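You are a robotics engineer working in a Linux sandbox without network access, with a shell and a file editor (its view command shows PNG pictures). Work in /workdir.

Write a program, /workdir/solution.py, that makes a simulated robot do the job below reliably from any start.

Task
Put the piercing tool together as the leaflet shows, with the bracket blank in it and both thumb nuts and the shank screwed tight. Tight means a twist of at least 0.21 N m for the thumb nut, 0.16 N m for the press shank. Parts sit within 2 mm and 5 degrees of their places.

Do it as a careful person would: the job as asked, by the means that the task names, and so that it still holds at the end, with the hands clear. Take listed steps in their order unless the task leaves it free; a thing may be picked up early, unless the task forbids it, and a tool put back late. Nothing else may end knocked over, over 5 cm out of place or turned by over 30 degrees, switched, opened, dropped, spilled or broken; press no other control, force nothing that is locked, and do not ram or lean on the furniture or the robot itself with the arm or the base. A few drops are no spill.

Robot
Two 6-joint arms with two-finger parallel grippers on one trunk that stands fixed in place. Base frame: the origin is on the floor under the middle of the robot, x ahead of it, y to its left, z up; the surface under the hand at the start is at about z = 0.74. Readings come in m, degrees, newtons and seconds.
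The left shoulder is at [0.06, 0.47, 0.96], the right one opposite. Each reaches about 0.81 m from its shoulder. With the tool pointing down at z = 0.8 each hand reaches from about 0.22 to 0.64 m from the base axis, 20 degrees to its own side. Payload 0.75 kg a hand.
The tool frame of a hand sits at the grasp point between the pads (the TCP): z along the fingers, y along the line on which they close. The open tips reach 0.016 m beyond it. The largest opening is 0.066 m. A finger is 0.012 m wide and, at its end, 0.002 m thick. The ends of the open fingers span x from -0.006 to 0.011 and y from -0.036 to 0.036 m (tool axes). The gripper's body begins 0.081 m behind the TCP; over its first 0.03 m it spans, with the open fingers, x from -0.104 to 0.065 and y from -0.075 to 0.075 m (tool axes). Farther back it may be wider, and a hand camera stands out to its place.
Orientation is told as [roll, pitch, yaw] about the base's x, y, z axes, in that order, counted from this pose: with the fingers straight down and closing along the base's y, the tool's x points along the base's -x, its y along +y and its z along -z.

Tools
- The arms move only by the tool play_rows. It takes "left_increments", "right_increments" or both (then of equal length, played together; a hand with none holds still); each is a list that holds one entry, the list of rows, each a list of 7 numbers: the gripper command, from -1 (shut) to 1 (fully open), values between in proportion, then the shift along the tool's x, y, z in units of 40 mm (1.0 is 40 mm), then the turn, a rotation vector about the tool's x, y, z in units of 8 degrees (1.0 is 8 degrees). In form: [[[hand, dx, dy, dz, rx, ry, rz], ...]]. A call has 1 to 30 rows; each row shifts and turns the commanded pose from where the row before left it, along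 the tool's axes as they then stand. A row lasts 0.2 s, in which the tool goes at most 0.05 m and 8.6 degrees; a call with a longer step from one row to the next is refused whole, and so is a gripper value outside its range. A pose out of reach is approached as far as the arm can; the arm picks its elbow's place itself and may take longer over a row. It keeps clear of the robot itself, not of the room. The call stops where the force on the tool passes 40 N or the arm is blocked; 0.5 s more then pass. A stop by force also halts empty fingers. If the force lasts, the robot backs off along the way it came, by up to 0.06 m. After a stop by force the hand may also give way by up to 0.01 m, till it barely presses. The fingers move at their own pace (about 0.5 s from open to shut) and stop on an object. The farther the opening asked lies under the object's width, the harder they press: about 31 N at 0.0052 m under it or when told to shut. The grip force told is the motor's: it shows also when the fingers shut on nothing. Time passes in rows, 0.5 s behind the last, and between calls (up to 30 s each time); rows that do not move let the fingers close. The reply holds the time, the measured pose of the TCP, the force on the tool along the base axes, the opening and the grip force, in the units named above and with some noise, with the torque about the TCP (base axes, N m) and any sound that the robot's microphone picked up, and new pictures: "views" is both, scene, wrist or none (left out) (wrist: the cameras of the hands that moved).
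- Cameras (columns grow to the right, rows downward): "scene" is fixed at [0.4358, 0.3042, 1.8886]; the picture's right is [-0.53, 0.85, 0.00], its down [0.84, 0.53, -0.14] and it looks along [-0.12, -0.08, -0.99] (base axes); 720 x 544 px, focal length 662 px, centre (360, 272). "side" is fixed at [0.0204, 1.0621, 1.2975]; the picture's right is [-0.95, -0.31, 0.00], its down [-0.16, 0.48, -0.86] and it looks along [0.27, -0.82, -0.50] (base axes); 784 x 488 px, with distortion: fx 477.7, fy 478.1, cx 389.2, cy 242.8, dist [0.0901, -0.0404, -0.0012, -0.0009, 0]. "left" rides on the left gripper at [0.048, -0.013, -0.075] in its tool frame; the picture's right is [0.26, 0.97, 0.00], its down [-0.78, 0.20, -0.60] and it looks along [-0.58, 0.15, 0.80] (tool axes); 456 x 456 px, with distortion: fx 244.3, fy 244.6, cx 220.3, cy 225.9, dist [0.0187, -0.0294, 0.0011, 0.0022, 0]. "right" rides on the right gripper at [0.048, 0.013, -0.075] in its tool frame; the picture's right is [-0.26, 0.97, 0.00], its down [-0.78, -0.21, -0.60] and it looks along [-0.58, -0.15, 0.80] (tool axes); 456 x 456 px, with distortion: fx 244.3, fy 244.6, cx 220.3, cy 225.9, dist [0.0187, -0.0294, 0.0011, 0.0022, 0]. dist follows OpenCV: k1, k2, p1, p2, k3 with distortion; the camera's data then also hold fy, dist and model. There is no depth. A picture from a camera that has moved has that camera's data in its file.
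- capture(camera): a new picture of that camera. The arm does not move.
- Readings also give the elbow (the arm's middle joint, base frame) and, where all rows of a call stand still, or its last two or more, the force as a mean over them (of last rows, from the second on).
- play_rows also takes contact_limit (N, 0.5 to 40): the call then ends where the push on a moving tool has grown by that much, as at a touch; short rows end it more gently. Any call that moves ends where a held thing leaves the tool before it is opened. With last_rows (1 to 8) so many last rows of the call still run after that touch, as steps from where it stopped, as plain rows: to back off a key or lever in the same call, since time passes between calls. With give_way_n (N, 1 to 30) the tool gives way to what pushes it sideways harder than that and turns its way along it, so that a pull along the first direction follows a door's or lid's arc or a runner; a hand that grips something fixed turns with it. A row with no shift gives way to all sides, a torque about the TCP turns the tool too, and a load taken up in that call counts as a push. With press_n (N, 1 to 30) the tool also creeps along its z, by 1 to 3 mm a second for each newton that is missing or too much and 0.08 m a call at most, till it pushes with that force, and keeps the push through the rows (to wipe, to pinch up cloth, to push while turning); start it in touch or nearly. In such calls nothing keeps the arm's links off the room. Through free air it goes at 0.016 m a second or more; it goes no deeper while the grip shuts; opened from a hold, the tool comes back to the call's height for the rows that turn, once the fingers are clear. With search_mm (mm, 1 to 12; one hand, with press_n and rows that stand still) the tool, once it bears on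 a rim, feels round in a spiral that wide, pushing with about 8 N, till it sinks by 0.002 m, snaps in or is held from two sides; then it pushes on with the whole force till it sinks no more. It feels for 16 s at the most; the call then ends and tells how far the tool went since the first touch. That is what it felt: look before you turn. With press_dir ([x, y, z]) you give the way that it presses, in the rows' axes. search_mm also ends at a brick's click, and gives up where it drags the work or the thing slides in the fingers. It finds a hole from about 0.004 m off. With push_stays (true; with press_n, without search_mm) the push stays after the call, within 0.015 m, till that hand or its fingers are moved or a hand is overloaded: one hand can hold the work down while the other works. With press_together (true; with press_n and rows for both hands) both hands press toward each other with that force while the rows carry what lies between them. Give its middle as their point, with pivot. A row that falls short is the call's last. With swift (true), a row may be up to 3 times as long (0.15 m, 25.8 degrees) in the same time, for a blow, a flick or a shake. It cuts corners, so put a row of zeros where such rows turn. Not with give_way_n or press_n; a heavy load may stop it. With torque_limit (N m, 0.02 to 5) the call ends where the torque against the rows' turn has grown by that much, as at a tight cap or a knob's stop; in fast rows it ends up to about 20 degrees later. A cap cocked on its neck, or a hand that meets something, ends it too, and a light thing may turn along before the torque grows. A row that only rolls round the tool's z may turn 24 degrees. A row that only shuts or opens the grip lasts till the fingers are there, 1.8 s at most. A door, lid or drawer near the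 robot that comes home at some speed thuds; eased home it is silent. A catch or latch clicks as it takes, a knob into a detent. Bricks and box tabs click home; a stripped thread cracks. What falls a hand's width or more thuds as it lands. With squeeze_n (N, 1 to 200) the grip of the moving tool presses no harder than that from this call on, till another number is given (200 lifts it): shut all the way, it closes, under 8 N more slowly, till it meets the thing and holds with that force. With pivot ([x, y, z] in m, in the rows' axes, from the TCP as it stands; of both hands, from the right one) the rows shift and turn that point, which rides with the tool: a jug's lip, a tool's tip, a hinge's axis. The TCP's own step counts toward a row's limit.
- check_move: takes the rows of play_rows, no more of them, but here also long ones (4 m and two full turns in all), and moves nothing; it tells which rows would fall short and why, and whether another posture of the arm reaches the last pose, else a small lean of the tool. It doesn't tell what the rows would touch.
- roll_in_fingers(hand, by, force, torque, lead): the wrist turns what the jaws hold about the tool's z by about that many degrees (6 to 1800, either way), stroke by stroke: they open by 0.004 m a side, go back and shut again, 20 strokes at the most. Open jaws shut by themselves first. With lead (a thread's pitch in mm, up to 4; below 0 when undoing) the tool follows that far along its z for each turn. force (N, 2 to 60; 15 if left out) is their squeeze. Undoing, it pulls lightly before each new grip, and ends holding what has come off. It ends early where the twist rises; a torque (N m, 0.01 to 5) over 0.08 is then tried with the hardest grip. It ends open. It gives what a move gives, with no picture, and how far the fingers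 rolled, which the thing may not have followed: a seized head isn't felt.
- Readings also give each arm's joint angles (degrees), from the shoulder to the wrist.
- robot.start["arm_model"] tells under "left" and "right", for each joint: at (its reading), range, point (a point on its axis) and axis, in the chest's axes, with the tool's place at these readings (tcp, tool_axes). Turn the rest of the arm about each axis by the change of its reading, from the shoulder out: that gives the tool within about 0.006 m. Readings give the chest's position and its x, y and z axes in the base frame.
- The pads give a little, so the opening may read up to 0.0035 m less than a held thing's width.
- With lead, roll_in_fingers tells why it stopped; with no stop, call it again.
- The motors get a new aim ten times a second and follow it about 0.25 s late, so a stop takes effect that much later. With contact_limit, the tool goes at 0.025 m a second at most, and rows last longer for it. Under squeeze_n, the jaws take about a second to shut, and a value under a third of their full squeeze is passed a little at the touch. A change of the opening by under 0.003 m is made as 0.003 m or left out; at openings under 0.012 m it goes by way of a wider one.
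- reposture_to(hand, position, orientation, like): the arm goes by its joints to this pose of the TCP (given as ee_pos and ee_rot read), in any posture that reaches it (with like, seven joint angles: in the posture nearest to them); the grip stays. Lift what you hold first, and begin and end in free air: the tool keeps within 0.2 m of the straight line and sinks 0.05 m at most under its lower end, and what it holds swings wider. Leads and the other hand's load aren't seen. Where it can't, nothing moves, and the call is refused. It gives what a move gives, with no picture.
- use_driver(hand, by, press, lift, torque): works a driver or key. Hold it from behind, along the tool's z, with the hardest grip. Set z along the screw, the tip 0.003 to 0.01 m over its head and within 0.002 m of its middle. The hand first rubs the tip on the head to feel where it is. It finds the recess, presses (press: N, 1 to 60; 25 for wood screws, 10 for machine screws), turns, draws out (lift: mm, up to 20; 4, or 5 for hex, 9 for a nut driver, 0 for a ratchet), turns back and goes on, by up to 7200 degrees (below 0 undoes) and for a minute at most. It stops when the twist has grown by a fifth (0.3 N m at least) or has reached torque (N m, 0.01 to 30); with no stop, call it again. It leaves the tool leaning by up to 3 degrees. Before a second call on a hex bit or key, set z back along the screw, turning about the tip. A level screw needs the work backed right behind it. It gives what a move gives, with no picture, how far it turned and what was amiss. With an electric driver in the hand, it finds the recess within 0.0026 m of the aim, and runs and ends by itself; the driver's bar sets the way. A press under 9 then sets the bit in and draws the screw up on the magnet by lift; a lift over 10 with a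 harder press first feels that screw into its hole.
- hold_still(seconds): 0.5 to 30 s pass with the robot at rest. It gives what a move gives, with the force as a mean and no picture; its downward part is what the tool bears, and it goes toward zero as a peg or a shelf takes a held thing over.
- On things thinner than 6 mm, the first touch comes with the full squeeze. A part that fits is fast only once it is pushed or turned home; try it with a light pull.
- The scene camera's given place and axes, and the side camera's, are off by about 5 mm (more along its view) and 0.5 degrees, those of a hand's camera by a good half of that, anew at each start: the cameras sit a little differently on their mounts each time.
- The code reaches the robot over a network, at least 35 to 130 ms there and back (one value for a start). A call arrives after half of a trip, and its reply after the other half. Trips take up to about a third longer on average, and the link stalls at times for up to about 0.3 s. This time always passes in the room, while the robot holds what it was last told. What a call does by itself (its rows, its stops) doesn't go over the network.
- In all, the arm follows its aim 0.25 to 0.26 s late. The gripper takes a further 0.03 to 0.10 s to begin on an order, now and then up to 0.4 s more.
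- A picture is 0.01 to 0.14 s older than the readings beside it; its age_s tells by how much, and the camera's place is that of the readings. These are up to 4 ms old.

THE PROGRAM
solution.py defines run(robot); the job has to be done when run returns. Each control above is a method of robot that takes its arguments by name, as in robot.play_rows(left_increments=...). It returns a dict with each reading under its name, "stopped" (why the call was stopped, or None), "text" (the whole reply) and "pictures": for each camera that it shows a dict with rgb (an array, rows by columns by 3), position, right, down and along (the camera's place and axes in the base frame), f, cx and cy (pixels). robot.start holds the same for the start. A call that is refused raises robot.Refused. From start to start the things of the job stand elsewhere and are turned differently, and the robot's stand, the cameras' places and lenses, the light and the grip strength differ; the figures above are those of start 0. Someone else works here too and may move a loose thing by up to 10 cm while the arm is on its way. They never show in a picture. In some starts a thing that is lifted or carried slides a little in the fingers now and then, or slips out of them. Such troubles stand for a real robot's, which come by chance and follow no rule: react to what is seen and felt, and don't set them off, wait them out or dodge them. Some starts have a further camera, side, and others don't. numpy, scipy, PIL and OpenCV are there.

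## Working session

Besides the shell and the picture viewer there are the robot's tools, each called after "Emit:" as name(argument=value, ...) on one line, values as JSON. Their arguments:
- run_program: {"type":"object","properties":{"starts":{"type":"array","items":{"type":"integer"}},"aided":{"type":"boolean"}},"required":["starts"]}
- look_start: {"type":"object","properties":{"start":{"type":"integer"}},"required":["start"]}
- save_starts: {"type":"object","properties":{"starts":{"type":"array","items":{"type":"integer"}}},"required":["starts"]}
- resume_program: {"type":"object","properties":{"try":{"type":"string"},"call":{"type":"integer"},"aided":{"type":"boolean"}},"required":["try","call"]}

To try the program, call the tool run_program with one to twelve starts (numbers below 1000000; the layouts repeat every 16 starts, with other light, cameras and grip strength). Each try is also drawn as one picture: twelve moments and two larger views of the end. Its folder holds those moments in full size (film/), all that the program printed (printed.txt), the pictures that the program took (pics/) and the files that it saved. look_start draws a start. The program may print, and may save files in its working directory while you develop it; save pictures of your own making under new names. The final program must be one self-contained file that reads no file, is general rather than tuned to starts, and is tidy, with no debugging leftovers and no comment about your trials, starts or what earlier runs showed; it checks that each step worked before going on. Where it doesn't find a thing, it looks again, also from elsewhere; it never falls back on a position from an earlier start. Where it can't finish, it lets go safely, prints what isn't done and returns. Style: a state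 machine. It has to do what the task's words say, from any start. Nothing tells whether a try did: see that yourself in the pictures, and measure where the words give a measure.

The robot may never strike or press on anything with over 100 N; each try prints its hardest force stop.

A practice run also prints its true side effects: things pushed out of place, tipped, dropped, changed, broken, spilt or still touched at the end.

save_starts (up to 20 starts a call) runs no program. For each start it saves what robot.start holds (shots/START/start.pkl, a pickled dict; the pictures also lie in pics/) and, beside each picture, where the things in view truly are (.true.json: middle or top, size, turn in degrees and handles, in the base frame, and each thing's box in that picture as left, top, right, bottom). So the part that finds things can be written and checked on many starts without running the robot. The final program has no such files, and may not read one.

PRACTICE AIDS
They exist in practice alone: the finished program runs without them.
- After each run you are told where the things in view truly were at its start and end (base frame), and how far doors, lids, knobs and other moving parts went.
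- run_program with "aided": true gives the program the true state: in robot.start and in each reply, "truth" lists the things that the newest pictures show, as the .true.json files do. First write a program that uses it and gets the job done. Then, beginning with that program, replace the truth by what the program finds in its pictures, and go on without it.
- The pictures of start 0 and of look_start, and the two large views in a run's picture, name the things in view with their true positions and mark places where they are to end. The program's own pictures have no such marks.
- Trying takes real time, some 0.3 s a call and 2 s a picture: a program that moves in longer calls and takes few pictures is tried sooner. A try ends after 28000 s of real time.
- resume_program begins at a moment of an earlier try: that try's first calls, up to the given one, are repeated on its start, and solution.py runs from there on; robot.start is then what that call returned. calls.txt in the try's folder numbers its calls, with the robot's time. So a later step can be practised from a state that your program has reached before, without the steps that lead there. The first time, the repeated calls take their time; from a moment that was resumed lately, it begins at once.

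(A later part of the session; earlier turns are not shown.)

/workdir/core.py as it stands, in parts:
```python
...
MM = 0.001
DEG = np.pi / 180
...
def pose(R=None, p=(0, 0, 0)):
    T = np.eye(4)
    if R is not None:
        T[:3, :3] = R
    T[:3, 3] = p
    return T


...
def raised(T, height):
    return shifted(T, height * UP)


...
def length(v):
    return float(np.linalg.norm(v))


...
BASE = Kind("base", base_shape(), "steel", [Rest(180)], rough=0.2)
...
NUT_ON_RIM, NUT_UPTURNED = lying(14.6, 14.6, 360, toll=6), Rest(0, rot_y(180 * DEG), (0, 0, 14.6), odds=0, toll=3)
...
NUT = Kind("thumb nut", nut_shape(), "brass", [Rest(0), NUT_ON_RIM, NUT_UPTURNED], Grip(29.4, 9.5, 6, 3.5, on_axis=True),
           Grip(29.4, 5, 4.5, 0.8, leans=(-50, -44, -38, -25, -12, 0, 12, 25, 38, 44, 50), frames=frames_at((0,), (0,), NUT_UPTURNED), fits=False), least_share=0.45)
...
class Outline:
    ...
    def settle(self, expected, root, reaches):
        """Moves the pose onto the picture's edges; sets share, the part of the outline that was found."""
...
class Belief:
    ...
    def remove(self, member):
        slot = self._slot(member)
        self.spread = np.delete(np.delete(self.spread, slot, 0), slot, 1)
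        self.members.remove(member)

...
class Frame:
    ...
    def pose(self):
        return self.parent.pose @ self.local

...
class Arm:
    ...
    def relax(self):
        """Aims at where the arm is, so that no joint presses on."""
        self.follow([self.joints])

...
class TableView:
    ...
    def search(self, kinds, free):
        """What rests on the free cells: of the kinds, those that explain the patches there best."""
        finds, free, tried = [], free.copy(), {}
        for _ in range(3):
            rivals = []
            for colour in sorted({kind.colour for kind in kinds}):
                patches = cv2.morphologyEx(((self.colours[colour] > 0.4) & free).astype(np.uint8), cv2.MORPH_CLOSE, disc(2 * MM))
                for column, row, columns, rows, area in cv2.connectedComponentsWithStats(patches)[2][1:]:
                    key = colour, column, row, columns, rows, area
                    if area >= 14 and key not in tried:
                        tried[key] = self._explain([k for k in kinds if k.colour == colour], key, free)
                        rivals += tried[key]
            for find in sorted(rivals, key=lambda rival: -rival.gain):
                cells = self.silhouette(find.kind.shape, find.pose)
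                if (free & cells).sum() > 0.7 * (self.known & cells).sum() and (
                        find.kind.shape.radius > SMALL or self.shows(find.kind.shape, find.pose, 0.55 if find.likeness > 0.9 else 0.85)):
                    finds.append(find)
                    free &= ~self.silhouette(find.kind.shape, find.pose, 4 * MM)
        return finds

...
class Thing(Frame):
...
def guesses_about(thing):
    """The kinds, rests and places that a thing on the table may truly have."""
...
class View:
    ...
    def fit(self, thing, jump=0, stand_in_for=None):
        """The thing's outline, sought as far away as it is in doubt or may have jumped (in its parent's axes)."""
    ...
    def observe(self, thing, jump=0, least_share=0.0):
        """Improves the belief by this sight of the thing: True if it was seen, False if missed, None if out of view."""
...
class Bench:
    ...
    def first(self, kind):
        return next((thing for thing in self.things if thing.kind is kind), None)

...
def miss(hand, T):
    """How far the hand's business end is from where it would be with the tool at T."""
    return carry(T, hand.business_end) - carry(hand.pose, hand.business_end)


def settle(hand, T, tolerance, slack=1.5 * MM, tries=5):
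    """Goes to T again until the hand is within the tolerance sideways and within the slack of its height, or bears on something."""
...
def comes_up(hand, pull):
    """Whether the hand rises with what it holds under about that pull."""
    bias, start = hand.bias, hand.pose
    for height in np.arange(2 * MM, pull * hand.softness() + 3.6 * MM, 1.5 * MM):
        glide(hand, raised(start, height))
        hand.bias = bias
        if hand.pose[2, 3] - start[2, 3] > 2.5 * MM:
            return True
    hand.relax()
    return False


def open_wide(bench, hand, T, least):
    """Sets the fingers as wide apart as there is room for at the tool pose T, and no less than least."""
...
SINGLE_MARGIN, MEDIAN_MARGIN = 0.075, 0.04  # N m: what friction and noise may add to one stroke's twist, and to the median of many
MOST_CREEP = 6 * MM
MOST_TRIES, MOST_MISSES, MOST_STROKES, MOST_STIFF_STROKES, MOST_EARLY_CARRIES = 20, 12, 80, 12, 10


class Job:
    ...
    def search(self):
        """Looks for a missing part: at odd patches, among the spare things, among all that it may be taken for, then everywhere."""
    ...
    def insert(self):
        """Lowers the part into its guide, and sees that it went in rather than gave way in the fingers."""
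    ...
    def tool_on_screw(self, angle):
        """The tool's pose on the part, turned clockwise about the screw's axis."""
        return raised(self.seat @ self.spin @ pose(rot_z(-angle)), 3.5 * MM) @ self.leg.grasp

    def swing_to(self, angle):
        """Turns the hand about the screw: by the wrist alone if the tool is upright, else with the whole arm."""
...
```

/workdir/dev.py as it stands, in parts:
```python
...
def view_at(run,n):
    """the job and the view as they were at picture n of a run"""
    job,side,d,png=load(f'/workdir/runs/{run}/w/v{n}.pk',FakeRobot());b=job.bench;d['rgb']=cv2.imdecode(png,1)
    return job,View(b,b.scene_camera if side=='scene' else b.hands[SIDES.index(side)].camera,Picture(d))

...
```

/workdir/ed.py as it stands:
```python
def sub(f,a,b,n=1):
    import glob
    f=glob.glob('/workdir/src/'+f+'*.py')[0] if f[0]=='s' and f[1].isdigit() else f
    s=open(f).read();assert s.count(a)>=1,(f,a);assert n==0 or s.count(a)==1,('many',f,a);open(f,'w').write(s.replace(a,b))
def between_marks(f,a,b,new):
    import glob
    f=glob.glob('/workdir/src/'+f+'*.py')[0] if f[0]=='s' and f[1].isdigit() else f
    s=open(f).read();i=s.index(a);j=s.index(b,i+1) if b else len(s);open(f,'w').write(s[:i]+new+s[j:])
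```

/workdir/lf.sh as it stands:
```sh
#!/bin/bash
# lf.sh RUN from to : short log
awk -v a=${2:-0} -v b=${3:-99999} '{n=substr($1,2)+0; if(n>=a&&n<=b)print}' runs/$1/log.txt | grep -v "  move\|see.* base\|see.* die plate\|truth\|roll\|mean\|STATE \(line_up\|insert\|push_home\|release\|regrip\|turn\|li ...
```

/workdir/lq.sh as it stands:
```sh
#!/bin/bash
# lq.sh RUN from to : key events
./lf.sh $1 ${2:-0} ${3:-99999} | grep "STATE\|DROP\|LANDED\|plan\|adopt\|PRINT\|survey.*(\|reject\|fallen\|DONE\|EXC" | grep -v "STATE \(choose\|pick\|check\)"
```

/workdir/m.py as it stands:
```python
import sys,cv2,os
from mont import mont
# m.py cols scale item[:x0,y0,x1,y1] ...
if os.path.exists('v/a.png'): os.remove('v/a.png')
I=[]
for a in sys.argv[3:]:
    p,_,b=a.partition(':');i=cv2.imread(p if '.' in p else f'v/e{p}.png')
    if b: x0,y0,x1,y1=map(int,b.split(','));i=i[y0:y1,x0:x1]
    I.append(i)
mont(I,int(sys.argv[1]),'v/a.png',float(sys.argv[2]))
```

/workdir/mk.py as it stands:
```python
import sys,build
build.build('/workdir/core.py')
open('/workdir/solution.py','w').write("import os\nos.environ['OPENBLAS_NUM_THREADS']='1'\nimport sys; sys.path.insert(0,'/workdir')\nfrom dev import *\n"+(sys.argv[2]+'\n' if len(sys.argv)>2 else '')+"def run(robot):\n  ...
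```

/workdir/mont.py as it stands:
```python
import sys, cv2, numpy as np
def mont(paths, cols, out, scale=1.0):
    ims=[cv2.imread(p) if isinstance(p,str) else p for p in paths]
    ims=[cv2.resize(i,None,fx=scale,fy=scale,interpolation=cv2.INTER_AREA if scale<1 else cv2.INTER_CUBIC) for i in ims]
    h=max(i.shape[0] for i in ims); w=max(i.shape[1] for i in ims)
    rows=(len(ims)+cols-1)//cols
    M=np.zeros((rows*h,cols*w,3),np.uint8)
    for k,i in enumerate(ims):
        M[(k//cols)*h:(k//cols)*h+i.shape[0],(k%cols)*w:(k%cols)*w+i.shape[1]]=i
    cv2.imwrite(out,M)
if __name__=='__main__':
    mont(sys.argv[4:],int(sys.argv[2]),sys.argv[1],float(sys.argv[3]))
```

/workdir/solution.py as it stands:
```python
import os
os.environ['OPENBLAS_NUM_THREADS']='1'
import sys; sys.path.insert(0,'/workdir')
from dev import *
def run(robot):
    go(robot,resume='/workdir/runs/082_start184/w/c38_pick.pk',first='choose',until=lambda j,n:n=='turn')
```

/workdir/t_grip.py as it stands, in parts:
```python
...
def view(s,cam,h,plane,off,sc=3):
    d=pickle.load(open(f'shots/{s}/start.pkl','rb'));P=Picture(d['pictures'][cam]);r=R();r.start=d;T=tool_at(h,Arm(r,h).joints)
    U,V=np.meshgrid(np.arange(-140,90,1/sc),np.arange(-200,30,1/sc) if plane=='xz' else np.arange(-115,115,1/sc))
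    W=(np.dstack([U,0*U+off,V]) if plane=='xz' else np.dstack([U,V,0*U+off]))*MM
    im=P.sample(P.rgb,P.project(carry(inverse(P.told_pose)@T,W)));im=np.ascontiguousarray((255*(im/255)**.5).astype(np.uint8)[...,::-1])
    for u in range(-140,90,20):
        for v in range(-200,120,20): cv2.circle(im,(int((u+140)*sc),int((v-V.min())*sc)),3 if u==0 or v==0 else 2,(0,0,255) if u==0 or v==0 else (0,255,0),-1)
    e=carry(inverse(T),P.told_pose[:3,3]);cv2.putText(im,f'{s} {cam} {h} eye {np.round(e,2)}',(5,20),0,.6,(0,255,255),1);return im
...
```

Emit:
resume_program(try="082_start184", call=789)

```text
start 184: the program ran to its end; ended at 1586 s after 101 calls; force stops 0; side effects: ds nut2 is still touched; picture: runs/083_start184/film.png
truly, at the start (base frame, m): die plate middle [0.289, 0.289, 0.759], turned 82.0 degrees; bracket blank middle [0.366, 0.445, 0.75], turned 168.0 degrees; punch plate middle [0.514, 0.378, 0.745], turned -75.0 degrees; top plate middle [0.617, -0.26, 0.753], turned 31.0 degrees; die bush middle [0.527, 0.248, 0.747], turned -102.0 degrees; brass spacer middle [0.259, 0.147, 0.75], turned -173.0 degrees; die spring middle [0.247, 0.454, 0.759], turned -144.0 degrees; piercing punch middle [0.49, 0.056, 0.745], turned 162.0 degrees; die bush middle [0.546, 0.023, 0.747], turned 97.0 degrees; brass spacer middle [0.375, 0.279, 0.75], turned -105.0 degrees; die spring middle [0.624, 0.444, 0.759], turned 118.0 degrees; piercing punch middle [0.293, 0.077, 0.745], turned -57.0 degrees; thumb nut middle [0.545, 0.15, 0.747], turned 170.0 degrees; thumb nut middle [0.416, -0.356, 0.747], turned -58.0 degrees; press shank middle [0.412, -0.255, 0.753], turned -47.0 degrees; leaflet middle [0.665, 0.129, 0.883], turned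 -92.0 degrees
truly, at the end (base frame, m): die plate middle [0.435, 0.105, 0.777], turned -90.0 degrees; punch plate middle [0.435, 0.104, 0.821], turned 90.0 degrees; top plate middle [0.435, 0.104, 0.839], turned 90.0 degrees; brass spacer middle [0.435, 0.021, 0.768], turned 8.0 degrees; die spring middle [0.435, 0.021, 0.797], turned -136.0 degrees; thumb nut middle [0.524, 0.238, 0.747], turned -158.0 degrees; thumb nut middle [0.435, 0.021, 0.855], turned -81.0 degrees; press shank middle [0.412, -0.255, 0.753], turned -47.0 degrees; leaflet middle [0.667, 0.129, 0.883], turned -91.0 degrees
end turn thumb nut on the right calls 139 t 1586 cpu 26
```

```bash
cd /workdir && grep -v " move \|base True\|plate True" runs/083_start184/log.txt | cut -c1-160 | head -90
```

```text
[38 0s] STATE choose thumb nut on the right cpu 1
[39 0s]    survey39 0.2s +  - 
[39 0s]    plan nut(416,-351) right lean -0 cost 8.4 stop (0, array([303., -46.,   0.]))
[39 0s]    plan nut(441,-95) right lean -0 cost 7.7 stop (0, array([347., -24.,   0.]))
[39 0s]    plan nut~43 z13(584,64,0) left OTHER lean -168 cost 39.1 stop (2, array([523., 240.,   0.]))
[39 0s] STATE pick thumb nut on the right cpu 6
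[42 1426s]    see42 thumb nut True 0.68 n424 d1.8 [ 0.4  0.2  1.3 -0.2  0.6  0.7]
[43 1427s]    grip l 38.4 -> 38.1 0.1 
[45 1429s] STATE take thumb nut on the right cpu 7
[49 1433s]    see49 thumb nut True 0.63 n540 d3.2 [-1.5 -0.4  1.6  0.1 -0.6 -0.1]
[53 1437s]    grip l 0.0 -> 26.9 33.3 
[53 1437s] STATE lift thumb nut on the right cpu 7
[55 1439s]    see55 thumb nut True 0.60 n421 d0.4 [ 0.  -0.  -0.   0.4 -0.1  0.1]
[55 1439s] STATE set_down thumb nut on the right cpu 7
[57 1445s]    see57 thumb nut True 0.63 n426 d0.9 [-0.1  0.   0.2 -0.6  1.  -0.1]
[62 1451s]    grip l 34.4 -> 35.0 0.0 
[64 1454s] STATE choose thumb nut on the right cpu 8
[67 1462s]    grip l 66.0 -> 65.8 0.0 
[68 1462s]    survey68 0.2s +  - 
[68 1462s]    plan nut(416,-351) right lean -0 cost 8.3 stop (0, array([303., -46.,   0.]))
[68 1462s]    plan nut(441,-95) right lean -0 cost 7.6 stop (0, array([347., -24.,   0.]))
[68 1462s]    plan nut//(524,239) left OTHER lean -142 cost 28.7 stop (1, array([501., 328.,  90.]))
[68 1462s] STATE pick thumb nut on the right cpu 13
[71 1476s]    see71 thumb nut False 0.18 n278 d2.2 [-12.   -0.8   0.   -0.   -0.1  -0.1]
[71 1476s]    see71 brass spacer False 0.15 n378 d1.3 [ 4.   1.9 -0.4  0.1  0.1  0.1]
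[71 1476s]    see71 brass spacer False 0.12 n339 d0.5 [-1.5  0.7  0.  -0.   0.1 -0. ]
[71 1476s]    survey71 0.3s + block(436,-119,90) - 
[71 1476s] STATE choose thumb nut on the right cpu 14
[75 1486s]    fallen75 thumb nut 0 0.8s
[75 1486s]    survey75 0.2s +  - 
[75 1486s]    plan nut(416,-351) right lean -0 cost 8.3 stop (0, array([303., -46.,   0.]))
[75 1486s]    plan nut//(524,239) left OTHER lean -142 cost 28.7 stop (1, array([501., 328.,  90.]))
[75 1486s] STATE pick thumb nut on the right cpu 19
[77 1497s]    see77 thumb nut True 0.81 n320 d1.3 [ 0.  -0.   0.8 -0.1 -0.5  0. ]
[77 1497s]    see77 press shank True 0.72 n249 d1.3 [-1.5 -0.3 -0.1  0.2  0.3 -1. ]
[78 1498s]    grip r 38.4 -> 38.8 0.0 
[79 1500s] STATE take thumb nut on the right cpu 20
[84 1505s]    see84 thumb nut True 0.78 n428 d2.5 [-0.3  0.3  1.8 -0.1  0.3 -0. ]
[85 1506s]    grip r 0.0 -> 26.9 33.0 
[85 1506s] STATE lift thumb nut on the right cpu 20
[87 1508s]    see87 thumb nut True 0.83 n324 d0.4 [-0.6 -0.1  0.   0.3 -0.1 -0. ]
[87 1508s] STATE set_down thumb nut on the right cpu 20
[89 1513s]    see89 thumb nut True 0.70 n323 d0.3 [-0.4 -0.   0.3 -0.1 -0.8 -0. ]
[94 1519s]    grip r 34.4 -> 34.7 3.0 
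[96 1522s] STATE choose thumb nut on the right cpu 21
[100 1532s]    grip r 66.0 -> 66.1 0.1 
[101 1532s]    survey101 0.2s +  - 
[101 1532s]    plan nut(303,-46) left lean -0 cost 3.2 stop None
[101 1532s]    plan nut//(524,239) left OTHER lean -142 cost 28.7 stop (1, array([501., 328.,  90.]))
[101 1532s] STATE pick thumb nut on the right cpu 23
[104 1544s]    see104 thumb nut True 0.81 n302 d1.2 [-0.  -0.   0.6 -0.1 -0.1  0. ]
[105 1546s]    grip l 38.4 -> 38.8 0.0 
[107 1548s] STATE take thumb nut on the right cpu 24
[110 1551s]    see110 thumb nut True 0.87 n413 d2.1 [-0.8 -0.6  1.2 -0.1  0.1 -0. ]
[116 1556s]    grip l 0.0 -> 26.9 32.9 
[116 1556s] STATE lift thumb nut on the right cpu 25
[118 1559s]    see118 thumb nut True 0.88 n323 d0.2 [-0.3  0.  -0.4 -0.  -1.  -0. ]
[118 1559s] STATE bring thumb nut on the right cpu 25
[119 1564s] STATE line_up thumb nut on the right cpu 25
[120 1564s]    see120 thumb nut True 0.84 n329 d0.4 [ 0.5  0.1 -0.4 -0.2  1.3 -0. ]
[125 1569s] STATE insert thumb nut on the right cpu 25
[130 1576s]    see130 thumb nut True 0.84 n326 d0.3 [ 0.6  0.   0.2 -0.1  0.8  0. ]
[130 1576s] STATE start_thread thumb nut on the right cpu 26
[133 1581s]    roll 120 -> 120 tw 0.05 o 26.9 [0.  0.2 0. ] 
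[139 1586s] STATE turn thumb nut on the right cpu 26
```

```bash
cd /workdir && tail -1 runs/083_start184/calls.txt; python mk.py "resume='/workdir/runs/083_start184/w/c139_turn.pk'"
```

```text
890 1586.1 s play_rows
```

Emit:
resume_program(try="083_start184", call=890)

```text
start 184: the program ran to its end; ended at 2885 s after 884 calls; force stops 1, the hardest at 54 N; side effects: none; picture: runs/084_start184/film.png
truly, at the start (base frame, m): die plate middle [0.289, 0.289, 0.759], turned 82.0 degrees; bracket blank middle [0.366, 0.445, 0.75], turned 168.0 degrees; punch plate middle [0.514, 0.378, 0.745], turned -75.0 degrees; top plate middle [0.617, -0.26, 0.753], turned 31.0 degrees; die bush middle [0.527, 0.248, 0.747], turned -102.0 degrees; brass spacer middle [0.259, 0.147, 0.75], turned -173.0 degrees; die spring middle [0.247, 0.454, 0.759], turned -144.0 degrees; piercing punch middle [0.49, 0.056, 0.745], turned 162.0 degrees; die bush middle [0.546, 0.023, 0.747], turned 97.0 degrees; brass spacer middle [0.375, 0.279, 0.75], turned -105.0 degrees; die spring middle [0.624, 0.444, 0.759], turned 118.0 degrees; piercing punch middle [0.293, 0.077, 0.745], turned -57.0 degrees; thumb nut middle [0.545, 0.15, 0.747], turned 170.0 degrees; thumb nut middle [0.416, -0.356, 0.747], turned -58.0 degrees; press shank middle [0.412, -0.255, 0.753], turned -47.0 degrees; leaflet middle [0.665, 0.129, 0.883], turned -92.0 degrees
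truly, at the end (base frame, m): die plate middle [0.435, 0.105, 0.777], turned -90.0 degrees; punch plate middle [0.435, 0.104, 0.821], turned 90.0 degrees; top plate middle [0.435, 0.104, 0.839], turned 90.0 degrees; brass spacer middle [0.435, 0.021, 0.768], turned 8.0 degrees; die spring middle [0.435, 0.021, 0.797], turned -136.0 degrees; thumb nut middle [0.435, 0.189, 0.848], turned -36.0 degrees; thumb nut middle [0.435, 0.021, 0.848], turned 63.0 degrees; press shank middle [0.412, -0.255, 0.753], turned -47.0 degrees
[293] Trouble: the fingers miss the thumb nut
[313] Trouble: the hand does not turn back
[591] Trouble: stopped in row 4 (left hand): the held thing left the tool; t
[1023] Not done: thumb nut on the left, press shank
end report thumb nut on the left calls 1023 t 2885 cpu 53
```

```bash
cd /workdir && ./lq.sh 084_start184 | grep -v "STATE turn\|STATE regrip" | cut -c1-160 | head -70
```

```text
[293] PRINT Trouble: the fingers miss the thumb nut
[293] STATE recover thumb nut on the right
[300] STATE return_to_screw thumb nut on the right
[313] PRINT Trouble: the hand does not turn back
[313] STATE recover thumb nut on the right
[320] STATE return_to_screw thumb nut on the right
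[342] DONE thumb nut on the right tries 9 misses 0 strokes 8 [0.2 0.1 0. ] tilt 0.1
[347] plan nut//(524,239) left OTHER lean -142 cost 26.3 stop (1, array([501., 328., 90.]))
[352] plan nut(525,240) left lean -0 cost 0.9 stop None
[370] STATE start_thread thumb nut on the left
[530] STATE return_to_screw thumb nut on the left
[575] STATE return_to_screw thumb nut on the left
[591] PRINT Trouble: stopped in row 4 (left hand): the held thing left the tool; the commanded pose is now the measured one
[591] STATE recover thumb nut on the left
[603] STATE return_to_screw thumb nut on the left
[630] STATE return_to_screw thumb nut on the left
[660] STATE return_to_screw thumb nut on the left
[686] STATE return_to_screw thumb nut on the left
[714] STATE return_to_screw thumb nut on the left
[744] STATE return_to_screw thumb nut on the left
[769] STATE return_to_screw thumb nut on the left
[793] STATE return_to_screw thumb nut on the left
[822] STATE return_to_screw thumb nut on the left
[846] STATE return_to_screw thumb nut on the left
[873] STATE return_to_screw thumb nut on the left
[899] STATE return_to_screw thumb nut on the left
[922] STATE return_to_screw thumb nut on the left
[948] STATE return_to_screw thumb nut on the left
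[973] STATE return_to_screw thumb nut on the left
[998] STATE return_to_screw thumb nut on the left
[1021] STATE give_up thumb nut on the left
[1021] STATE finish thumb nut on the left
[1023] STATE report thumb nut on the left
[1023] PRINT Not done: thumb nut on the left, press shank
```

```bash
cd /workdir && ./lf.sh 084_start184 236 342 | grep -v "base True\|plate True" | cut -c1-150 | head -120
```

```text
[244] grip l 38.4 -> 38.8 0.1 
[249] grip l 0.0 -> 26.9 33.0 
[267] grip l 38.4 -> 38.8 0.1 
[273] grip l 0.0 -> 26.9 32.7 
[290] grip l 38.4 -> 38.1 0.0 
[293] PRINT Trouble: the fingers miss the thumb nut
[293] STATE recover thumb nut on the right
[298] STATE check thumb nut on the right
[300] see300 thumb nut True 0.76 n341 d1.1 [ 0.4 -0.1 -4.3 -0.6 -0.4 -0. ]
[300] STATE return_to_screw thumb nut on the right
[301] grip l 38.4 -> 38.1 0.0 
[313] reply play_rows ['stopped in row 8 (left hand): the force on the tool passed its limit at 54 N (the readings are from after 
[313] PRINT Trouble: the hand does not turn back
[313] STATE recover thumb nut on the right
[318] STATE check thumb nut on the right
[320] see320 thumb nut True 0.79 n350 d0.4 [-0.1 -0.1 0.2 -0.7 -0.2 0. ]
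[320] STATE return_to_screw thumb nut on the right
[321] grip l 38.4 -> 38.1 0.0 
[334] grip l 0.0 -> 28.7 32.9 
[339] grip l 38.4 -> 38.8 0.0 
[340] STATE check thumb nut on the right
[342] see342 thumb nut True 0.76 n352 d0.3 [ 0.1 -0.1 -0.1 -0.5 -0.4 0. ]
[342] DONE thumb nut on the right tries 9 misses 0 strokes 8 [0.2 0.1 0. ] tilt 0.1
[342] STATE choose thumb nut on the left
```

```bash
cd /workdir && ./lf.sh 084_start184 343 372 | grep -v "base True\|plate True\| move " | cut -c1-150; ls runs/084_start184/w/v3[0-9][0-9].pk | tr '\n' ' '
```

```text
[346] grip l 66.0 -> 65.8 0.1 
[347] survey347 0.2s + - 
[347] plan nut//(524,239) left OTHER lean -142 cost 26.3 stop (1, array([501., 328., 90.]))
[347] STATE pick thumb nut on the left
[349] see349 thumb nut True 0.87 n262 d0.5 [-0. 0. 0.1 -0.1 0. -0. ]
[349] STATE choose thumb nut on the left
[352] survey352 0.2s + - 
[352] plan nut(525,240) left lean -0 cost 0.9 stop None
[352] STATE pick thumb nut on the left
[355] see355 thumb nut True 0.60 n307 d4.2 [-0.2 0.6 -1.7 0. 0.2 0. ]
[356] grip l 38.4 -> 38.8 0.1 
[360] see360 thumb nut True 0.72 n402 d5.0 [-0.6 -0.7 -3.6 -0.1 0.1 0. ]
[362] grip l 0.0 -> 28.7 32.9 
[364] see364 thumb nut True 0.64 n333 d0.4 [-0.4 0. 0.9 -0.1 -1. -0. ]
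[366] see366 thumb nut True 0.71 n332 d0.6 [ 0.2 -0.1 0.3 0.4 1.1 0. ]
[370] see370 thumb nut True 0.71 n332 d0.2 [ 0.2 -0. -0. 0.1 0.7 -0. ]
[370] STATE start_thread thumb nut on the left
runs/084_start184/w/v300.pk runs/084_start184/w/v303.pk runs/084_start184/w/v320.pk runs/084_start184/w/v323.pk runs/084_start184/w/v330.pk runs/084_start184/w/v342.pk runs/084_start184/w/v347.pk runs/084_start184/w/v349.pk runs/084_start184/w/v352.pk runs/084_start184/w/v355.pk runs/084_start184/w/v360.pk runs/084_start184/w/v364.pk runs/084_start184/w/v366.pk runs/084_start184/w/v370.pk runs/084_start184/w/v389.pk 
```

```bash
cd /workdir && awk -F'[][ ]' '$2>=266 && $2<=340' runs/084_start184/log.txt | grep -v "plate True" | sed 's/  */ /g; s/ b \[.*\]//; s/cpu.*//; s/thumb nut on the right//' | cut -c1-120; W=runs/084_start184/w; python m.py 3 0.6 $W/o292.jpg $W/o303.jpg $W/o320.jpg $W/o349.jpg $W/o355.jpg $W/o360.jpg
```

```text
[266 1712s] roll 20 -> 320 tw 0.05 o 26.9 [-0.1 -0.1 -2.2] 
[267 1713s] grip l 38.4 -> 38.8 0.1 
[267 1713s] STATE regrip  
[268 1714s] move l 0.0 off [ 0. -0. 0.1 -0. -0. -0. ] F [-1.1 1.5 -1.8] 
[269 1718s] roll -320 -> -0 tw -0.01 o 38.8 [-0.7 -0.6 -3.3] 
[270 1718s] see270 base True 0.73 n748 d0.8 [-0.3 0.5 -0.2 0. -0. 0.1]
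[271 1720s] move l 3.3 off [-1.3 0.8 -2.7 0.3 0.1 -0.1] F [ 5.3 -7.1 1. ] 
[272 1720s] move l 3.0 off [ 0. -0. 1.2 -0.3 -0.1 0.2] F [-3.6 3.3 -0.8] 
[273 1721s] grip l 0.0 -> 26.9 32.7 
[274 1722s] move l 0.0 off [ 0. 0.1 -0. -0. -0. 0. ] F [-1.8 1.4 0.2] 
[274 1722s] STATE turn  
[275 1723s] roll 20 -> 20 tw 0.07 o 26.9 [-0.1 0.2 1.6] 
[276 1724s] roll 20 -> 40 tw 0.07 o 26.9 [-0.3 0.4 1.3] 
[277 1725s] roll 20 -> 60 tw 0.06 o 26.9 [-0.2 0.2 1.3] 
[278 1726s] roll 20 -> 80 tw 0.05 o 26.9 [-0.1 0.4 1.3] 
[279 1726s] roll 20 -> 100 tw 0.08 o 26.9 [0.1 0.1 1.1] 
[280 1728s] roll 20 -> 120 tw 0.10 o 26.9 [0.3 0.1 1. ] 
[281 1728s] roll 20 -> 140 tw 0.07 o 26.9 [0.2 0.2 1.1] 
[282 1729s] roll 20 -> 160 tw 0.05 o 26.9 [0.2 0.2 1.1] 
[283 1730s] roll 20 -> 180 tw 0.08 o 26.9 [ 0.3 -0.1 1. ] 
[284 1731s] roll 20 -> 200 tw 0.09 o 26.9 [ 0.3 -0.2 0.9] 
[285 1732s] roll 20 -> 220 tw 0.10 o 26.9 [ 0.1 -0.2 0.6] 
[286 1733s] roll 20 -> 240 tw 0.30 o 26.9 [-0.1 -0.1 0.6] 
[287 1734s] mean 0.26
[288 1735s] roll 8 -> 248 tw 0.53 o 26.9 [-0.4 -0.1 0.6] 
[289 1736s] mean 0.35
[290 1737s] grip l 38.4 -> 38.1 0.0 
[290 1737s] STATE regrip  
[291 1738s] move l 0.0 off [ 0.6 -0.6 2.8 -0.2 -0.2 0. ] F [-4.5 5.8 -0.9] 
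[292 1739s] roll -18 -> 230 tw -0.06 o 38.1 [-0.5 -1.3 7.3] 
[293 1740s] see293 base True 0.95 n420 d2.9 [-0.1 -0.9 -2.5 -0.1 0.1 0. ]
[293 1740s] PRINT Trouble: the fingers miss the thumb nut
[293 1740s] STATE recover  
[295 1742s] move l 31.9 off [ 1.3 -0.4 -1. -0.2 -0.1 0.1] F [-5. 5.2 -0.4] 
[298 1744s] STATE check  
[299 1749s] move l 8.4 off [-1.5 0.1 -1.3 0.1 0.4 -0.3] F [ 4.5 -6.1 -0.6] 
[300 1750s] see300 base True 0.74 n1165 d1.2 [-0.2 -0.4 -0. -0.2 0.1 -0. ]
[300 1750s] see300 thumb nut True 0.76 n341 d1.1 [ 0.4 -0.1 -4.3 -0.6 -0.4 -0. ]
[300 1750s] STATE return_to_screw  
[301 1751s] grip l 38.4 -> 38.1 0.0 
[302 1755s] move l 8.8 off [ 1.5 -0.4 0.3 0.2 -0.2 -0.1] F [-4.4 3.7 -0.3] 
[303 1756s] see303 base True 0.76 n821 d0.5 [-0.1 -0.1 0.1 0. -0. -0. ]
[304 1757s] move l 2.0 off [-1.4 3. -8.2 0.9 0.6 0. ] F [-1. 0.5 -0.8] 
[305 1758s] move l 8.6 off [ 2. -1.1 5.6 -0.7 -0.2 0. ] F [ 3.6 -3.4 -1.5] 
[306 1759s] move l 6.1 off [-1.4 2.3 -0.9 0.5 0.4 0. ] F [-3. 3.9 -0.5] 
[307 1760s] move l 2.9 off [ 1.4 -0.9 3.5 -0.3 -0.4 0. ] F [-1.4 2.7 -1.9] 
[308 1760s] move l 3.9 off [ 0.3 -0. -0.1 0. -0.1 -0. ] F [ 3.7 -3.7 1. ] 
[309 1762s] move l 10.0 off [-2.8 3.5 -9.5 1. 0.8 -0.1] F [-1.1 -0.4 -1.3] 
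[310 1763s] move l 4.7 off [-1. 1.5 -5.2 0.4 0.3 -0.1] F [ 4.2 -4.6 -0.5] 
[311 1764s] move l 5.4 off [-3.1 3.5 -7.4 0.9 0.7 -0.1] F [ 5.7 -5.3 -0.5] 
[311 1764s] STATE regrip  
[312 1764s] move l 0.0 off [-0.3 0.4 -0.2 -0.3 -0.2 0. ] F [ 7.2 -7.4 1.6] 
[313 1767s] reply play_rows ['stopped in row 8 (left hand): the force on the tool passed its limit at 54 N (the readings
[313 1767s] roll 230 -> 230 tw 0.03 o 40.9 [ 20.5 -15.8 -0. ] stopped in row 8 (left hand): the force on the tool passed
[313 1767s] PRINT Trouble: the hand does not turn back
[313 1767s] STATE recover  
[315 1769s] move l 30.0 off [-1.3 3.6 -8.2 0.8 0.8 2.6] F [-4.2 4.7 -0.6] 
[318 1772s] STATE check  
[319 1774s] move l 25.5 off [-1.2 0.4 -1.9 0.3 0.5 -0.6] F [ 5.9 -6.1 -0.2] 
[320 1775s] see320 base True 0.77 n1225 d1.2 [-0.1 -0.5 -0.2 -0.2 0.2 -0. ]
[320 1775s] see320 thumb nut True 0.79 n350 d0.4 [-0.1 -0.1 0.2 -0.7 -0.2 0. ]
[320 1775s] STATE return_to_screw  
[321 1776s] grip l 38.4 -> 38.1 0.0 
[322 1780s] move l 8.6 off [ 0.5 -0.1 0.6 0.1 -0.2 -0.4] F [-5.2 6.1 -0.6] 
[323 1781s] see323 base True 0.76 n789 d0.3 [ 0. -0.1 0. -0. -0. -0.1]
[324 1782s] move l 10.0 off [-1.1 2.4 -6.9 0.8 0.4 0.1] F [ 2.6 -2.8 -0.4] 
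[325 1783s] move l 4.1 off [-0.4 0.8 0.4 0.4 0.3 0.2] F [ 7. -7.7 -0.3] 
[326 1785s] move l 10.5 off [-0.4 0.7 0.8 0. -0.1 0.2] F [ 1.5 -0.9 0.9] 
[327 1786s] move l 2.5 off [-1. 1.2 -1.4 0.4 0.3 0.2] F [-6.1 6.2 -0.7] 
[327 1786s] STATE regrip  
[328 1786s] move l 0.0 off [-0.1 0.5 0.9 0.1 0.1 0.2] F [-3.6 4.3 0.3] 
[329 1789s] roll 230 -> 230 tw 0.04 o 38.1 [-2.8 2.3 -1.1] 
[330 1790s] see330 base True 0.96 n513 d1.0 [-0.4 -0.3 -0.2 0.1 0.2 -0. ]
[331 1791s] move l 4.0 off [-1.3 0.4 -0.3 0.1 0. 0.6] F [-5.8 7.1 -1.2] 
[332 1792s] move l 1.4 off [ 0.5 -1.4 1.7 -0.3 -0.2 0.3] F [ 0.3 -0.2 -0.1] 
[333 1793s] move l 2.1 off [-0.1 0.7 -1.7 0.2 -0. 0.4] F [-3.2 2.9 -0.1] 
[334 1794s] grip l 0.0 -> 28.7 32.9 
[335 1795s] move l 0.0 off [-0.1 0.1 0.1 0. 0. -0. ] F [-5.1 5.9 -4.5] 
[335 1795s] STATE turn  
[336 1796s] roll 8 -> 238 tw -0.08 o 27.6 [-0.3 -0. -4.7] 
[337 1796s] roll 8 -> 246 tw 0.36 o 26.9 [-0.9 -0.1 -4.9] 
[338 1798s] mean 0.29
[339 1799s] grip l 38.4 -> 38.8 0.0 
[340 1800s] move l 30.0 off [ 1.4 -1.8 -0.6 -0.3 -0.2 0. ] F [-3.9 5.9 -0.8] 
[340 1800s] STATE check  [ WARN:0@0.009] global loadsave.cpp:275 findDecoder imread_('runs/084_start184/w/o292.jpg'): can't open/read file: check file path/integrity
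Traceback (most recent call last):
  File "/workdir/m.py", line 10, in <module>
    mont(I,int(sys.argv[1]),'v/a.png',float(sys.argv[2]))
    ~~~~^^^^^^^^^^^^^^^^^^^^^^^^^^^^^^^^^^^^^^^^^^^^^^^^^
  File "/workdir/mont.py", line 4, in mont
    ims=[cv2.resize(i,None,fx=scale,fy=scale,interpolation=cv2.INTER_AREA if scale<1 else cv2.INTER_CUBIC) for i in ims]
         ~~~~~~~~~~^^^^^^^^^^^^^^^^^^^^^^^^^^^^^^^^^^^^^^^^^^^^^^^^^^^^^^^^^^^^^^^^^^^^^^^^^^^^^^^^^^^^^^^
cv2.error: OpenCV(4.12.0) /io/opencv/modules/imgproc/src/resize.cpp:4208: error: (-215:Assertion failed) !ssize.empty() in function 'resize'
```

View /workdir/v/a.png

```text
The path /workdir/v/a.png does not exist. Please provide a valid path.
```

```bash
cd /workdir && W=runs/084_start184/w; C=":300,200,620,520"; python m.py 4 1.3 $W/o349.jpg$C $W/o355.jpg$C $W/o360.jpg$C $W/o366.jpg$C; cat > /tmp/g.py <<'E'
import os; os.environ['OPENBLAS_NUM_THREADS']='1'
import sys; sys.path.insert(0,'/workdir')
import dev; from dev import *
dev.log=lambda *a:None
for n in (349,355,360):
    j,v=view_at('084_start184',n);b=j.bench;v.observe(b.first(BASE));t=j.leg.thing;out=[]
    for kind,rest,place in guesses_about(t):
        r=Thing(b.room,kind,rest,place,4,5);o=v.fit(r,stand_in_for=t);b.belief.remove(r)
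        if o: out.append((round(o.worth),round(o.share,2),round(o.spans.sum()),round(length(o.deviation),1),kind.name,kind.rests.index(rest),np.round(v.camera.pose@o.pose*1e3)[:3,3]))
    print(n,*sorted(out,key=lambda a:-a[0])[:3],sep='\n  ')
E
python /tmp/g.py
```

```text
349
  (189, 0.87, 262, 0.7, 'thumb nut', 0, array([525., 240., 740.]))
  (139, 0.58, 344, 3.8, 'thumb nut', 2, array([525., 240., 756.]))
  (41, 0.37, 278, 2.6, 'thumb nut', 1, array([531., 253., 754.]))
355
  (181, 0.63, 393, 1.0, 'thumb nut', 2, array([525., 240., 755.]))
  (146, 0.51, 300, 1.0, 'brass spacer', 0, array([528., 241., 740.]))
  (132, 0.61, 307, 4.3, 'thumb nut', 0, array([525., 241., 738.]))
360
  (280, 0.66, 526, 2.3, 'thumb nut', 2, array([525., 239., 756.]))
  (175, 0.71, 404, 7.3, 'thumb nut', 0, array([525., 240., 737.]))
  (92, 0.34, 408, 1.6, 'brass spacer', 0, array([524., 244., 740.]))
```

View /workdir/v/a.png

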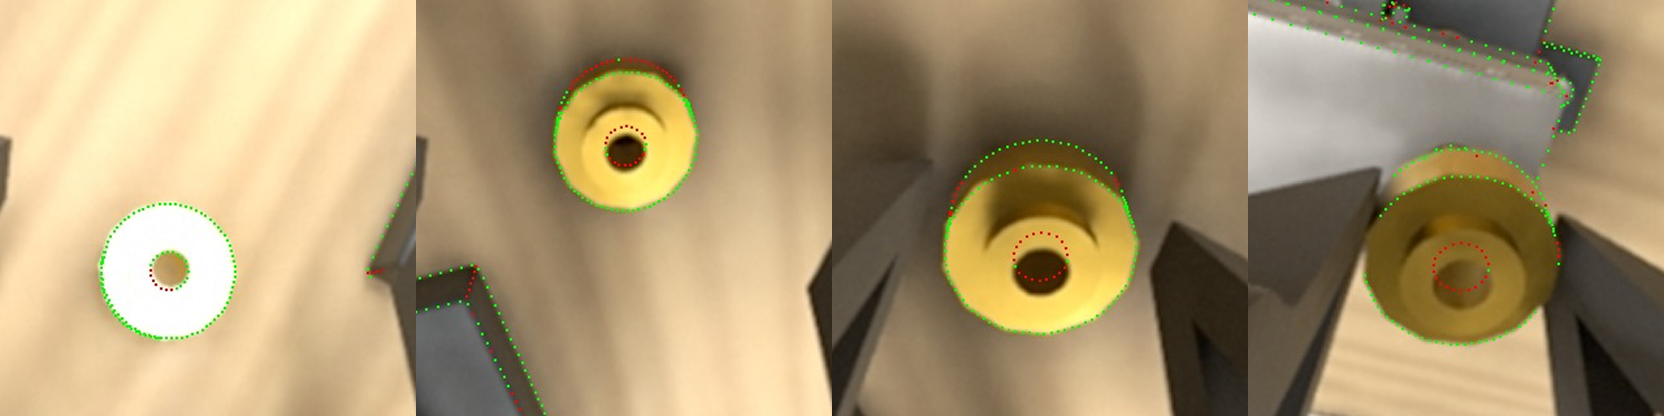

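```bash
cd /workdir && grep -c "nut//" runs/*/log.txt | grep -v ":0" | tr '\n' ' '; echo; grep "nut//" runs/0[4-7]*/log.txt | cut -c1-220 | head -12; python - <<'E'
import glob,re,numpy as np
Z=[]
for f in sorted(glob.glob('/workdir/runs/0[4-7]*/log.txt')):
    L=open(f).read().split('\n')
    for i,l in enumerate(L):
        if 'STATE regrip' in l:
            for m in L[i+1:i+5]:
                r=re.search(r'roll .* \[(.*?)\]',m)
                if r: Z.append(float(r[1].split()[2]));break
Z=np.array(Z);print(len(Z),np.percentile(Z,[0,1,10,50,90,99,100]),(Z>3).sum(),(Z>4).sum(),(Z>5.5).sum())
E
```

```text
runs/035_start22/log.txt:1 runs/044_start84/log.txt:1 runs/054_start120/log.txt:1 runs/083_start184/log.txt:3 runs/084_start184/log.txt:1 
runs/044_start84/log.txt:[1242 1922s]    plan nut//(360,173) left OTHER lean 130 cost 26.2 stop (1, array([325., 174., 240.]))
runs/054_start120/log.txt:[913 1692s]    survey913 1.1s + nut//(545,176) - 
747 [-7.4   -4.554 -2.04  -0.1    2.8    6.6   10.8  ] 66 36 15
```

```bash
cd /workdir && python - <<'E'
from ed import *
sub('s80','''        hand.relax()
        if self.swing_to(max(start''','''        hand.relax()
        level = self.tool_on_screw(self.angle)
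        if miss(hand, level)[2] > MOST_SAG:
            settle(hand, raised(level, 2 * MM), 2.5 * MM, 3 * MM, 8)
        if miss(hand, level)[2] > MOST_SAG or self.swing_to(max(start''')
sub('s80','MOST_CREEP = 6 * MM\n','MOST_CREEP = 6 * MM\nMOST_SAG = 4 * MM  # lower than that, open fingers that swing round a screw may catch on the top plate\n')
sub('s60','''        rivals = []
        for kind, rest, place in guesses_about(thing):
            rival''','''        rivals, sight = [], view.camera.pose[:3, 3] - thing.middle
        for kind, rest, place in guesses_about(thing):
            if thing.rest is NUT_UPTURNED and rest is NUT.rests[0] and sight[2] > np.cos(20 * DEG) * length(sight):
                continue  # from straight above, a nut's collar need not show
            rival''')
E
tail -1 runs/083_start184/calls.txt;  ls runs/084_start184/w/c34*; python mk.py "resume='/workdir/runs/084_start184/w/c347_pick.pk',until=lambda j,n:n=='turn'"
```

```text
890 1586.1 s play_rows
runs/084_start184/w/c340_check.pk
runs/084_start184/w/c342_choose.pk
runs/084_start184/w/c347_pick.pk
runs/084_start184/w/c349_choose.pk
```

Emit:
resume_program(try="084_start184", call=1098)

```text
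start 184: the program ran to its end; ended at 2093 s after 146 calls; force stops 1, the hardest at 54 N; side effects: ds nut1 is still touched; picture: runs/085_start184/film.png
truly, at the start (base frame, m): die plate middle [0.289, 0.289, 0.759], turned 82.0 degrees; bracket blank middle [0.366, 0.445, 0.75], turned 168.0 degrees; punch plate middle [0.514, 0.378, 0.745], turned -75.0 degrees; top plate middle [0.617, -0.26, 0.753], turned 31.0 degrees; die bush middle [0.527, 0.248, 0.747], turned -102.0 degrees; brass spacer middle [0.259, 0.147, 0.75], turned -173.0 degrees; die spring middle [0.247, 0.454, 0.759], turned -144.0 degrees; piercing punch middle [0.49, 0.056, 0.745], turned 162.0 degrees; die bush middle [0.546, 0.023, 0.747], turned 97.0 degrees; brass spacer middle [0.375, 0.279, 0.75], turned -105.0 degrees; die spring middle [0.624, 0.444, 0.759], turned 118.0 degrees; piercing punch middle [0.293, 0.077, 0.745], turned -57.0 degrees; thumb nut middle [0.545, 0.15, 0.747], turned 170.0 degrees; thumb nut middle [0.416, -0.356, 0.747], turned -58.0 degrees; press shank middle [0.412, -0.255, 0.753], turned -47.0 degrees; leaflet middle [0.665, 0.129, 0.883], turned -92.0 degrees
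truly, at the end (base frame, m): die plate middle [0.435, 0.105, 0.777], turned -90.0 degrees; punch plate middle [0.435, 0.104, 0.821], turned 90.0 degrees; top plate middle [0.435, 0.104, 0.839], turned 90.0 degrees; brass spacer middle [0.435, 0.021, 0.768], turned 8.0 degrees; die spring middle [0.435, 0.021, 0.797], turned -136.0 degrees; thumb nut middle [0.435, 0.189, 0.855], turned -63.0 degrees; thumb nut middle [0.435, 0.021, 0.848], turned 63.0 degrees; press shank middle [0.412, -0.255, 0.753], turned -47.0 degrees; leaflet middle [0.667, 0.129, 0.883], turned -91.0 degrees
[383] Trouble: the thumb nut has left the fingers
[444] Trouble: stopped in row 11 (left hand): the held thing left the tool; 
end turn thumb nut on the left calls 493 t 2093 cpu 36
```

```bash
cd /workdir && grep -v " move \|base True\|plate True" runs/085_start184/log.txt | sed 's/  */ /g; s/cpu.*//; s/thumb nut on the left//' | cut -c1-130 | head -90
```

```text
[347 0s] STATE pick  
[349 1823s] see349 thumb nut True 0.58 n343 d3.2 [ 0.1 0. 1.4 0. -0.1 -0.1]
[350 1825s] grip l 38.4 -> 38.8 0.1 
[352 1827s] STATE take  
[355 1830s] see355 thumb nut True 0.59 n523 d1.3 [-0.2 -0. 0.8 0.1 0.2 -0. ]
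[356 1831s] grip l 0.0 -> 28.7 32.7 
[356 1831s] STATE lift  
[358 1834s] see358 thumb nut True 0.56 n436 d0.9 [ 1.3 -0.3 -0.4 0.1 -0.3 0.2]
[358 1834s] STATE set_down  
[360 1839s] see360 thumb nut True 0.50 n431 d3.6 [-0.4 0.1 0.9 -0.2 0.2 -0.2]
[365 1845s] grip l 34.4 -> 34.7 0.2 
[367 1847s] STATE choose  
[370 1855s] grip l 66.0 -> 65.5 0.2 
[371 1855s] survey371 0.2s + - 
[371 1855s] plan nut/(501,328,90) left lean 38 cost 8.9 stop (0, array([501., 328., 0.]))
[371 1855s] STATE pick  
[373 1864s] see373 thumb nut True 0.77 n433 d2.2 [-0. 0.1 -0.9 -0.2 0. -0.1]
[374 1866s] grip l 38.4 -> 38.5 0.0 
[375 1867s] STATE take  
[379 1871s] see379 thumb nut True 0.67 n394 d1.1 [ 0.1 0. -0.7 -0.1 0. 0.2]
[380 1872s] grip l 0.0 -> 26.9 32.6 
[380 1872s] STATE lift  
[382 1874s] reply play_rows ['stopped in row 1 (left hand): the held thing left the tool; the commanded pose is now the measured o
[383 1875s] PRINT Trouble: the thumb nut has left the fingers
[383 1875s] STATE recover  
[385 1877s] grip l 34.4 -> 33.9 0.1 
[389 1881s] STATE choose  
[392 1889s] grip l 66.0 -> 66.1 0.0 
[393 1889s] fallen393 thumb nut 112 1.0s [-221.2 66.1 15. ]t90 [-221.2 66.1 15. ]t90 [-221.2 66.1 15. ]t90
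[393 1889s] STATE look_closely  
[400 1918s] adopt [-222.3 66.6 14.9]t90 odds 1.15 [72.9 81.8 54. ]
[400 1918s] STATE choose  
[403 1926s] survey403 0.2s + - 
[403 1926s] plan nut~90 z14(502,329,90) left lean 38 cost 8.9 stop (0, array([501., 328., 0.]))
[403 1926s] STATE pick  
[405 1934s] see405 thumb nut True 0.79 n422 d2.1 [-0.5 -1.6 -0.9 -0.2 0. -0.3]
[406 1936s] grip l 38.4 -> 38.1 0.0 
[407 1937s] STATE take  
[410 1940s] see410 thumb nut True 0.69 n398 d1.1 [ 0.1 -0.5 -0.4 -0.1 0. 0.1]
[413 1943s] grip l 0.0 -> 26.9 32.6 
[413 1943s] STATE lift  
[415 1945s] see415 thumb nut True 0.72 n279 d1.5 [ 0.4 0.4 0.8 -1.3 1.9 -1.1]
[415 1945s] STATE set_down  
[417 1952s] see417 thumb nut True 0.88 n281 d0.5 JUMP [ 0.7 -0. -1.2 -0.1 0.3 -0.1]
[422 1960s] grip l 34.4 -> 35.0 0.1 
[424 1962s] STATE choose  
[427 1970s] grip l 66.0 -> 65.8 0.1 
[428 1970s] survey428 0.2s + - 
[428 1970s] plan nut(502,328) left lean -0 cost 0.9 stop None
[428 1970s] STATE pick  
[430 1976s] see430 thumb nut True 0.85 n301 d2.0 [ 0. -0. -1.6 0.3 0.1 -0. ]
[431 1978s] grip l 38.4 -> 38.8 0.1 
[432 1980s] STATE take  
[435 1983s] see435 thumb nut True 0.78 n422 d0.8 [ 0.1 -0. 0.4 0.2 -0.1 -0. ]
[441 1988s] grip l 0.0 -> 26.9 33.5 
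[441 1988s] STATE lift  
[443 1990s] see443 thumb nut True 0.79 n309 d0.1 [ 0.3 0. -0. -0.1 0.3 0. ]
[443 1990s] STATE bring  
[444 1994s] reply play_rows ['heard: thud', 'stopped in row 11 (left hand): the held thing left the tool; the commanded pose is no
[444 1994s] PRINT Trouble: stopped in row 11 (left hand): the held thing left the tool; the commanded pose is now the measured one
[444 1994s] STATE recover  
[446 1995s] grip l 34.4 -> 33.9 0.0 
[449 1998s] STATE choose  
[452 2006s] grip l 66.0 -> 66.1 0.1 
[453 2006s] fallen453 thumb nut 112 1.4s [-142.5 -29.6 14.8]t90 [-142.5 -29.6 14.8]t90 [-142.5 -29.6 14.8]t90
[453 2006s] STATE look_closely  
[457 2026s] see457 thumb nut True 0.70 n150 d0.4 [ 0.2 -0. 0.1 0. 0. 0. ]
[459 2032s] adopt [-142.9 -30.7 14.3]t90 odds 1.15 [69.5 80.6 84.5]
[459 2032s] STATE choose  
[462 2039s] survey462 0.2s + - 
[462 2039s] plan nut~90 z14(404,249,134) left SKEW lean 44 cost 21.3 stop None
[462 2039s] STATE pick  
[464 2052s] see464 thumb nut True 0.81 n398 d1.1 [ 0.3 0. -0. -0.3 -0.2 0.5]
[465 2054s] grip l 41.4 -> 40.9 0.1 
[466 2055s] STATE take  
[469 2058s] see469 thumb nut True 0.68 n387 d1.6 [ 0.1 -0.7 0.2 -0.3 -0.3 0.3]
[471 2060s] grip l 0.0 -> 28.3 32.5 
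[471 2060s] STATE lift  
[473 2062s] see473 thumb nut True 0.55 n332 d3.0 [ 0.1 -0.2 0.4 -1.8 1.1 -1.7]
[473 2062s] STATE bring  
[475 2071s] STATE line_up  
[476 2072s] see476 thumb nut True 0.68 n332 d2.5 [ 0.6 0. -0.5 -1.4 1.1 -1.3]
[480 2076s] see480 thumb nut True 0.69 n337 d1.7 [ 0.2 0.1 0. -0.9 1. -0.8]
[480 2076s] STATE insert  
[485 2082s] see485 thumb nut True 0.75 n321 d1.9 [-0.2 0.4 -0.1 -0.8 -0.7 -0.7]
[485 2082s] STATE start_thread  
[488 2089s] roll 100 -> 100 tw 0.08 o 26.9 [-1.1 1.2 2.5] 
[493 2093s] STATE turn  
```

```bash
cd /workdir && tail -1 runs/085_start184/calls.txt; python mk.py "resume='/workdir/runs/085_start184/w/c493_turn.pk',until=lambda j,n:len(j.steps)<2"
```

```text
1244 2093.0 s play_rows
```

Emit:
resume_program(try="085_start184", call=1244)

```text
start 184: the program ran to its end; ended at 2770 s after 240 calls; force stops 0; side effects: ds nut1 on the floor; picture: runs/086_start184/film.png
truly, at the start (base frame, m): die plate middle [0.289, 0.289, 0.759], turned 82.0 degrees; bracket blank middle [0.366, 0.445, 0.75], turned 168.0 degrees; punch plate middle [0.514, 0.378, 0.745], turned -75.0 degrees; top plate middle [0.617, -0.26, 0.753], turned 31.0 degrees; die bush middle [0.527, 0.248, 0.747], turned -102.0 degrees; brass spacer middle [0.259, 0.147, 0.75], turned -173.0 degrees; die spring middle [0.247, 0.454, 0.759], turned -144.0 degrees; piercing punch middle [0.49, 0.056, 0.745], turned 162.0 degrees; die bush middle [0.546, 0.023, 0.747], turned 97.0 degrees; brass spacer middle [0.375, 0.279, 0.75], turned -105.0 degrees; die spring middle [0.624, 0.444, 0.759], turned 118.0 degrees; piercing punch middle [0.293, 0.077, 0.745], turned -57.0 degrees; thumb nut middle [0.545, 0.15, 0.747], turned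 170.0 degrees; thumb nut middle [0.416, -0.356, 0.747], turned -58.0 degrees; press shank middle [0.412, -0.255, 0.753], turned -47.0 degrees; leaflet middle [0.665, 0.129, 0.883], turned -92.0 degrees
truly, at the end (base frame, m): die plate middle [0.435, 0.105, 0.777], turned -90.0 degrees; punch plate middle [0.435, 0.104, 0.821], turned 90.0 degrees; top plate middle [0.435, 0.104, 0.839], turned 90.0 degrees; brass spacer middle [0.435, 0.021, 0.768], turned 8.0 degrees; die spring middle [0.435, 0.021, 0.797], turned -136.0 degrees; thumb nut middle [0.435, 0.021, 0.848], turned 63.0 degrees; press shank middle [0.412, -0.255, 0.753], turned -47.0 degrees
[507] Trouble: the fingers miss the thumb nut
[733] Not done: thumb nut on the left, press shank
end report thumb nut on the left calls 733 t 2770 cpu 64
```

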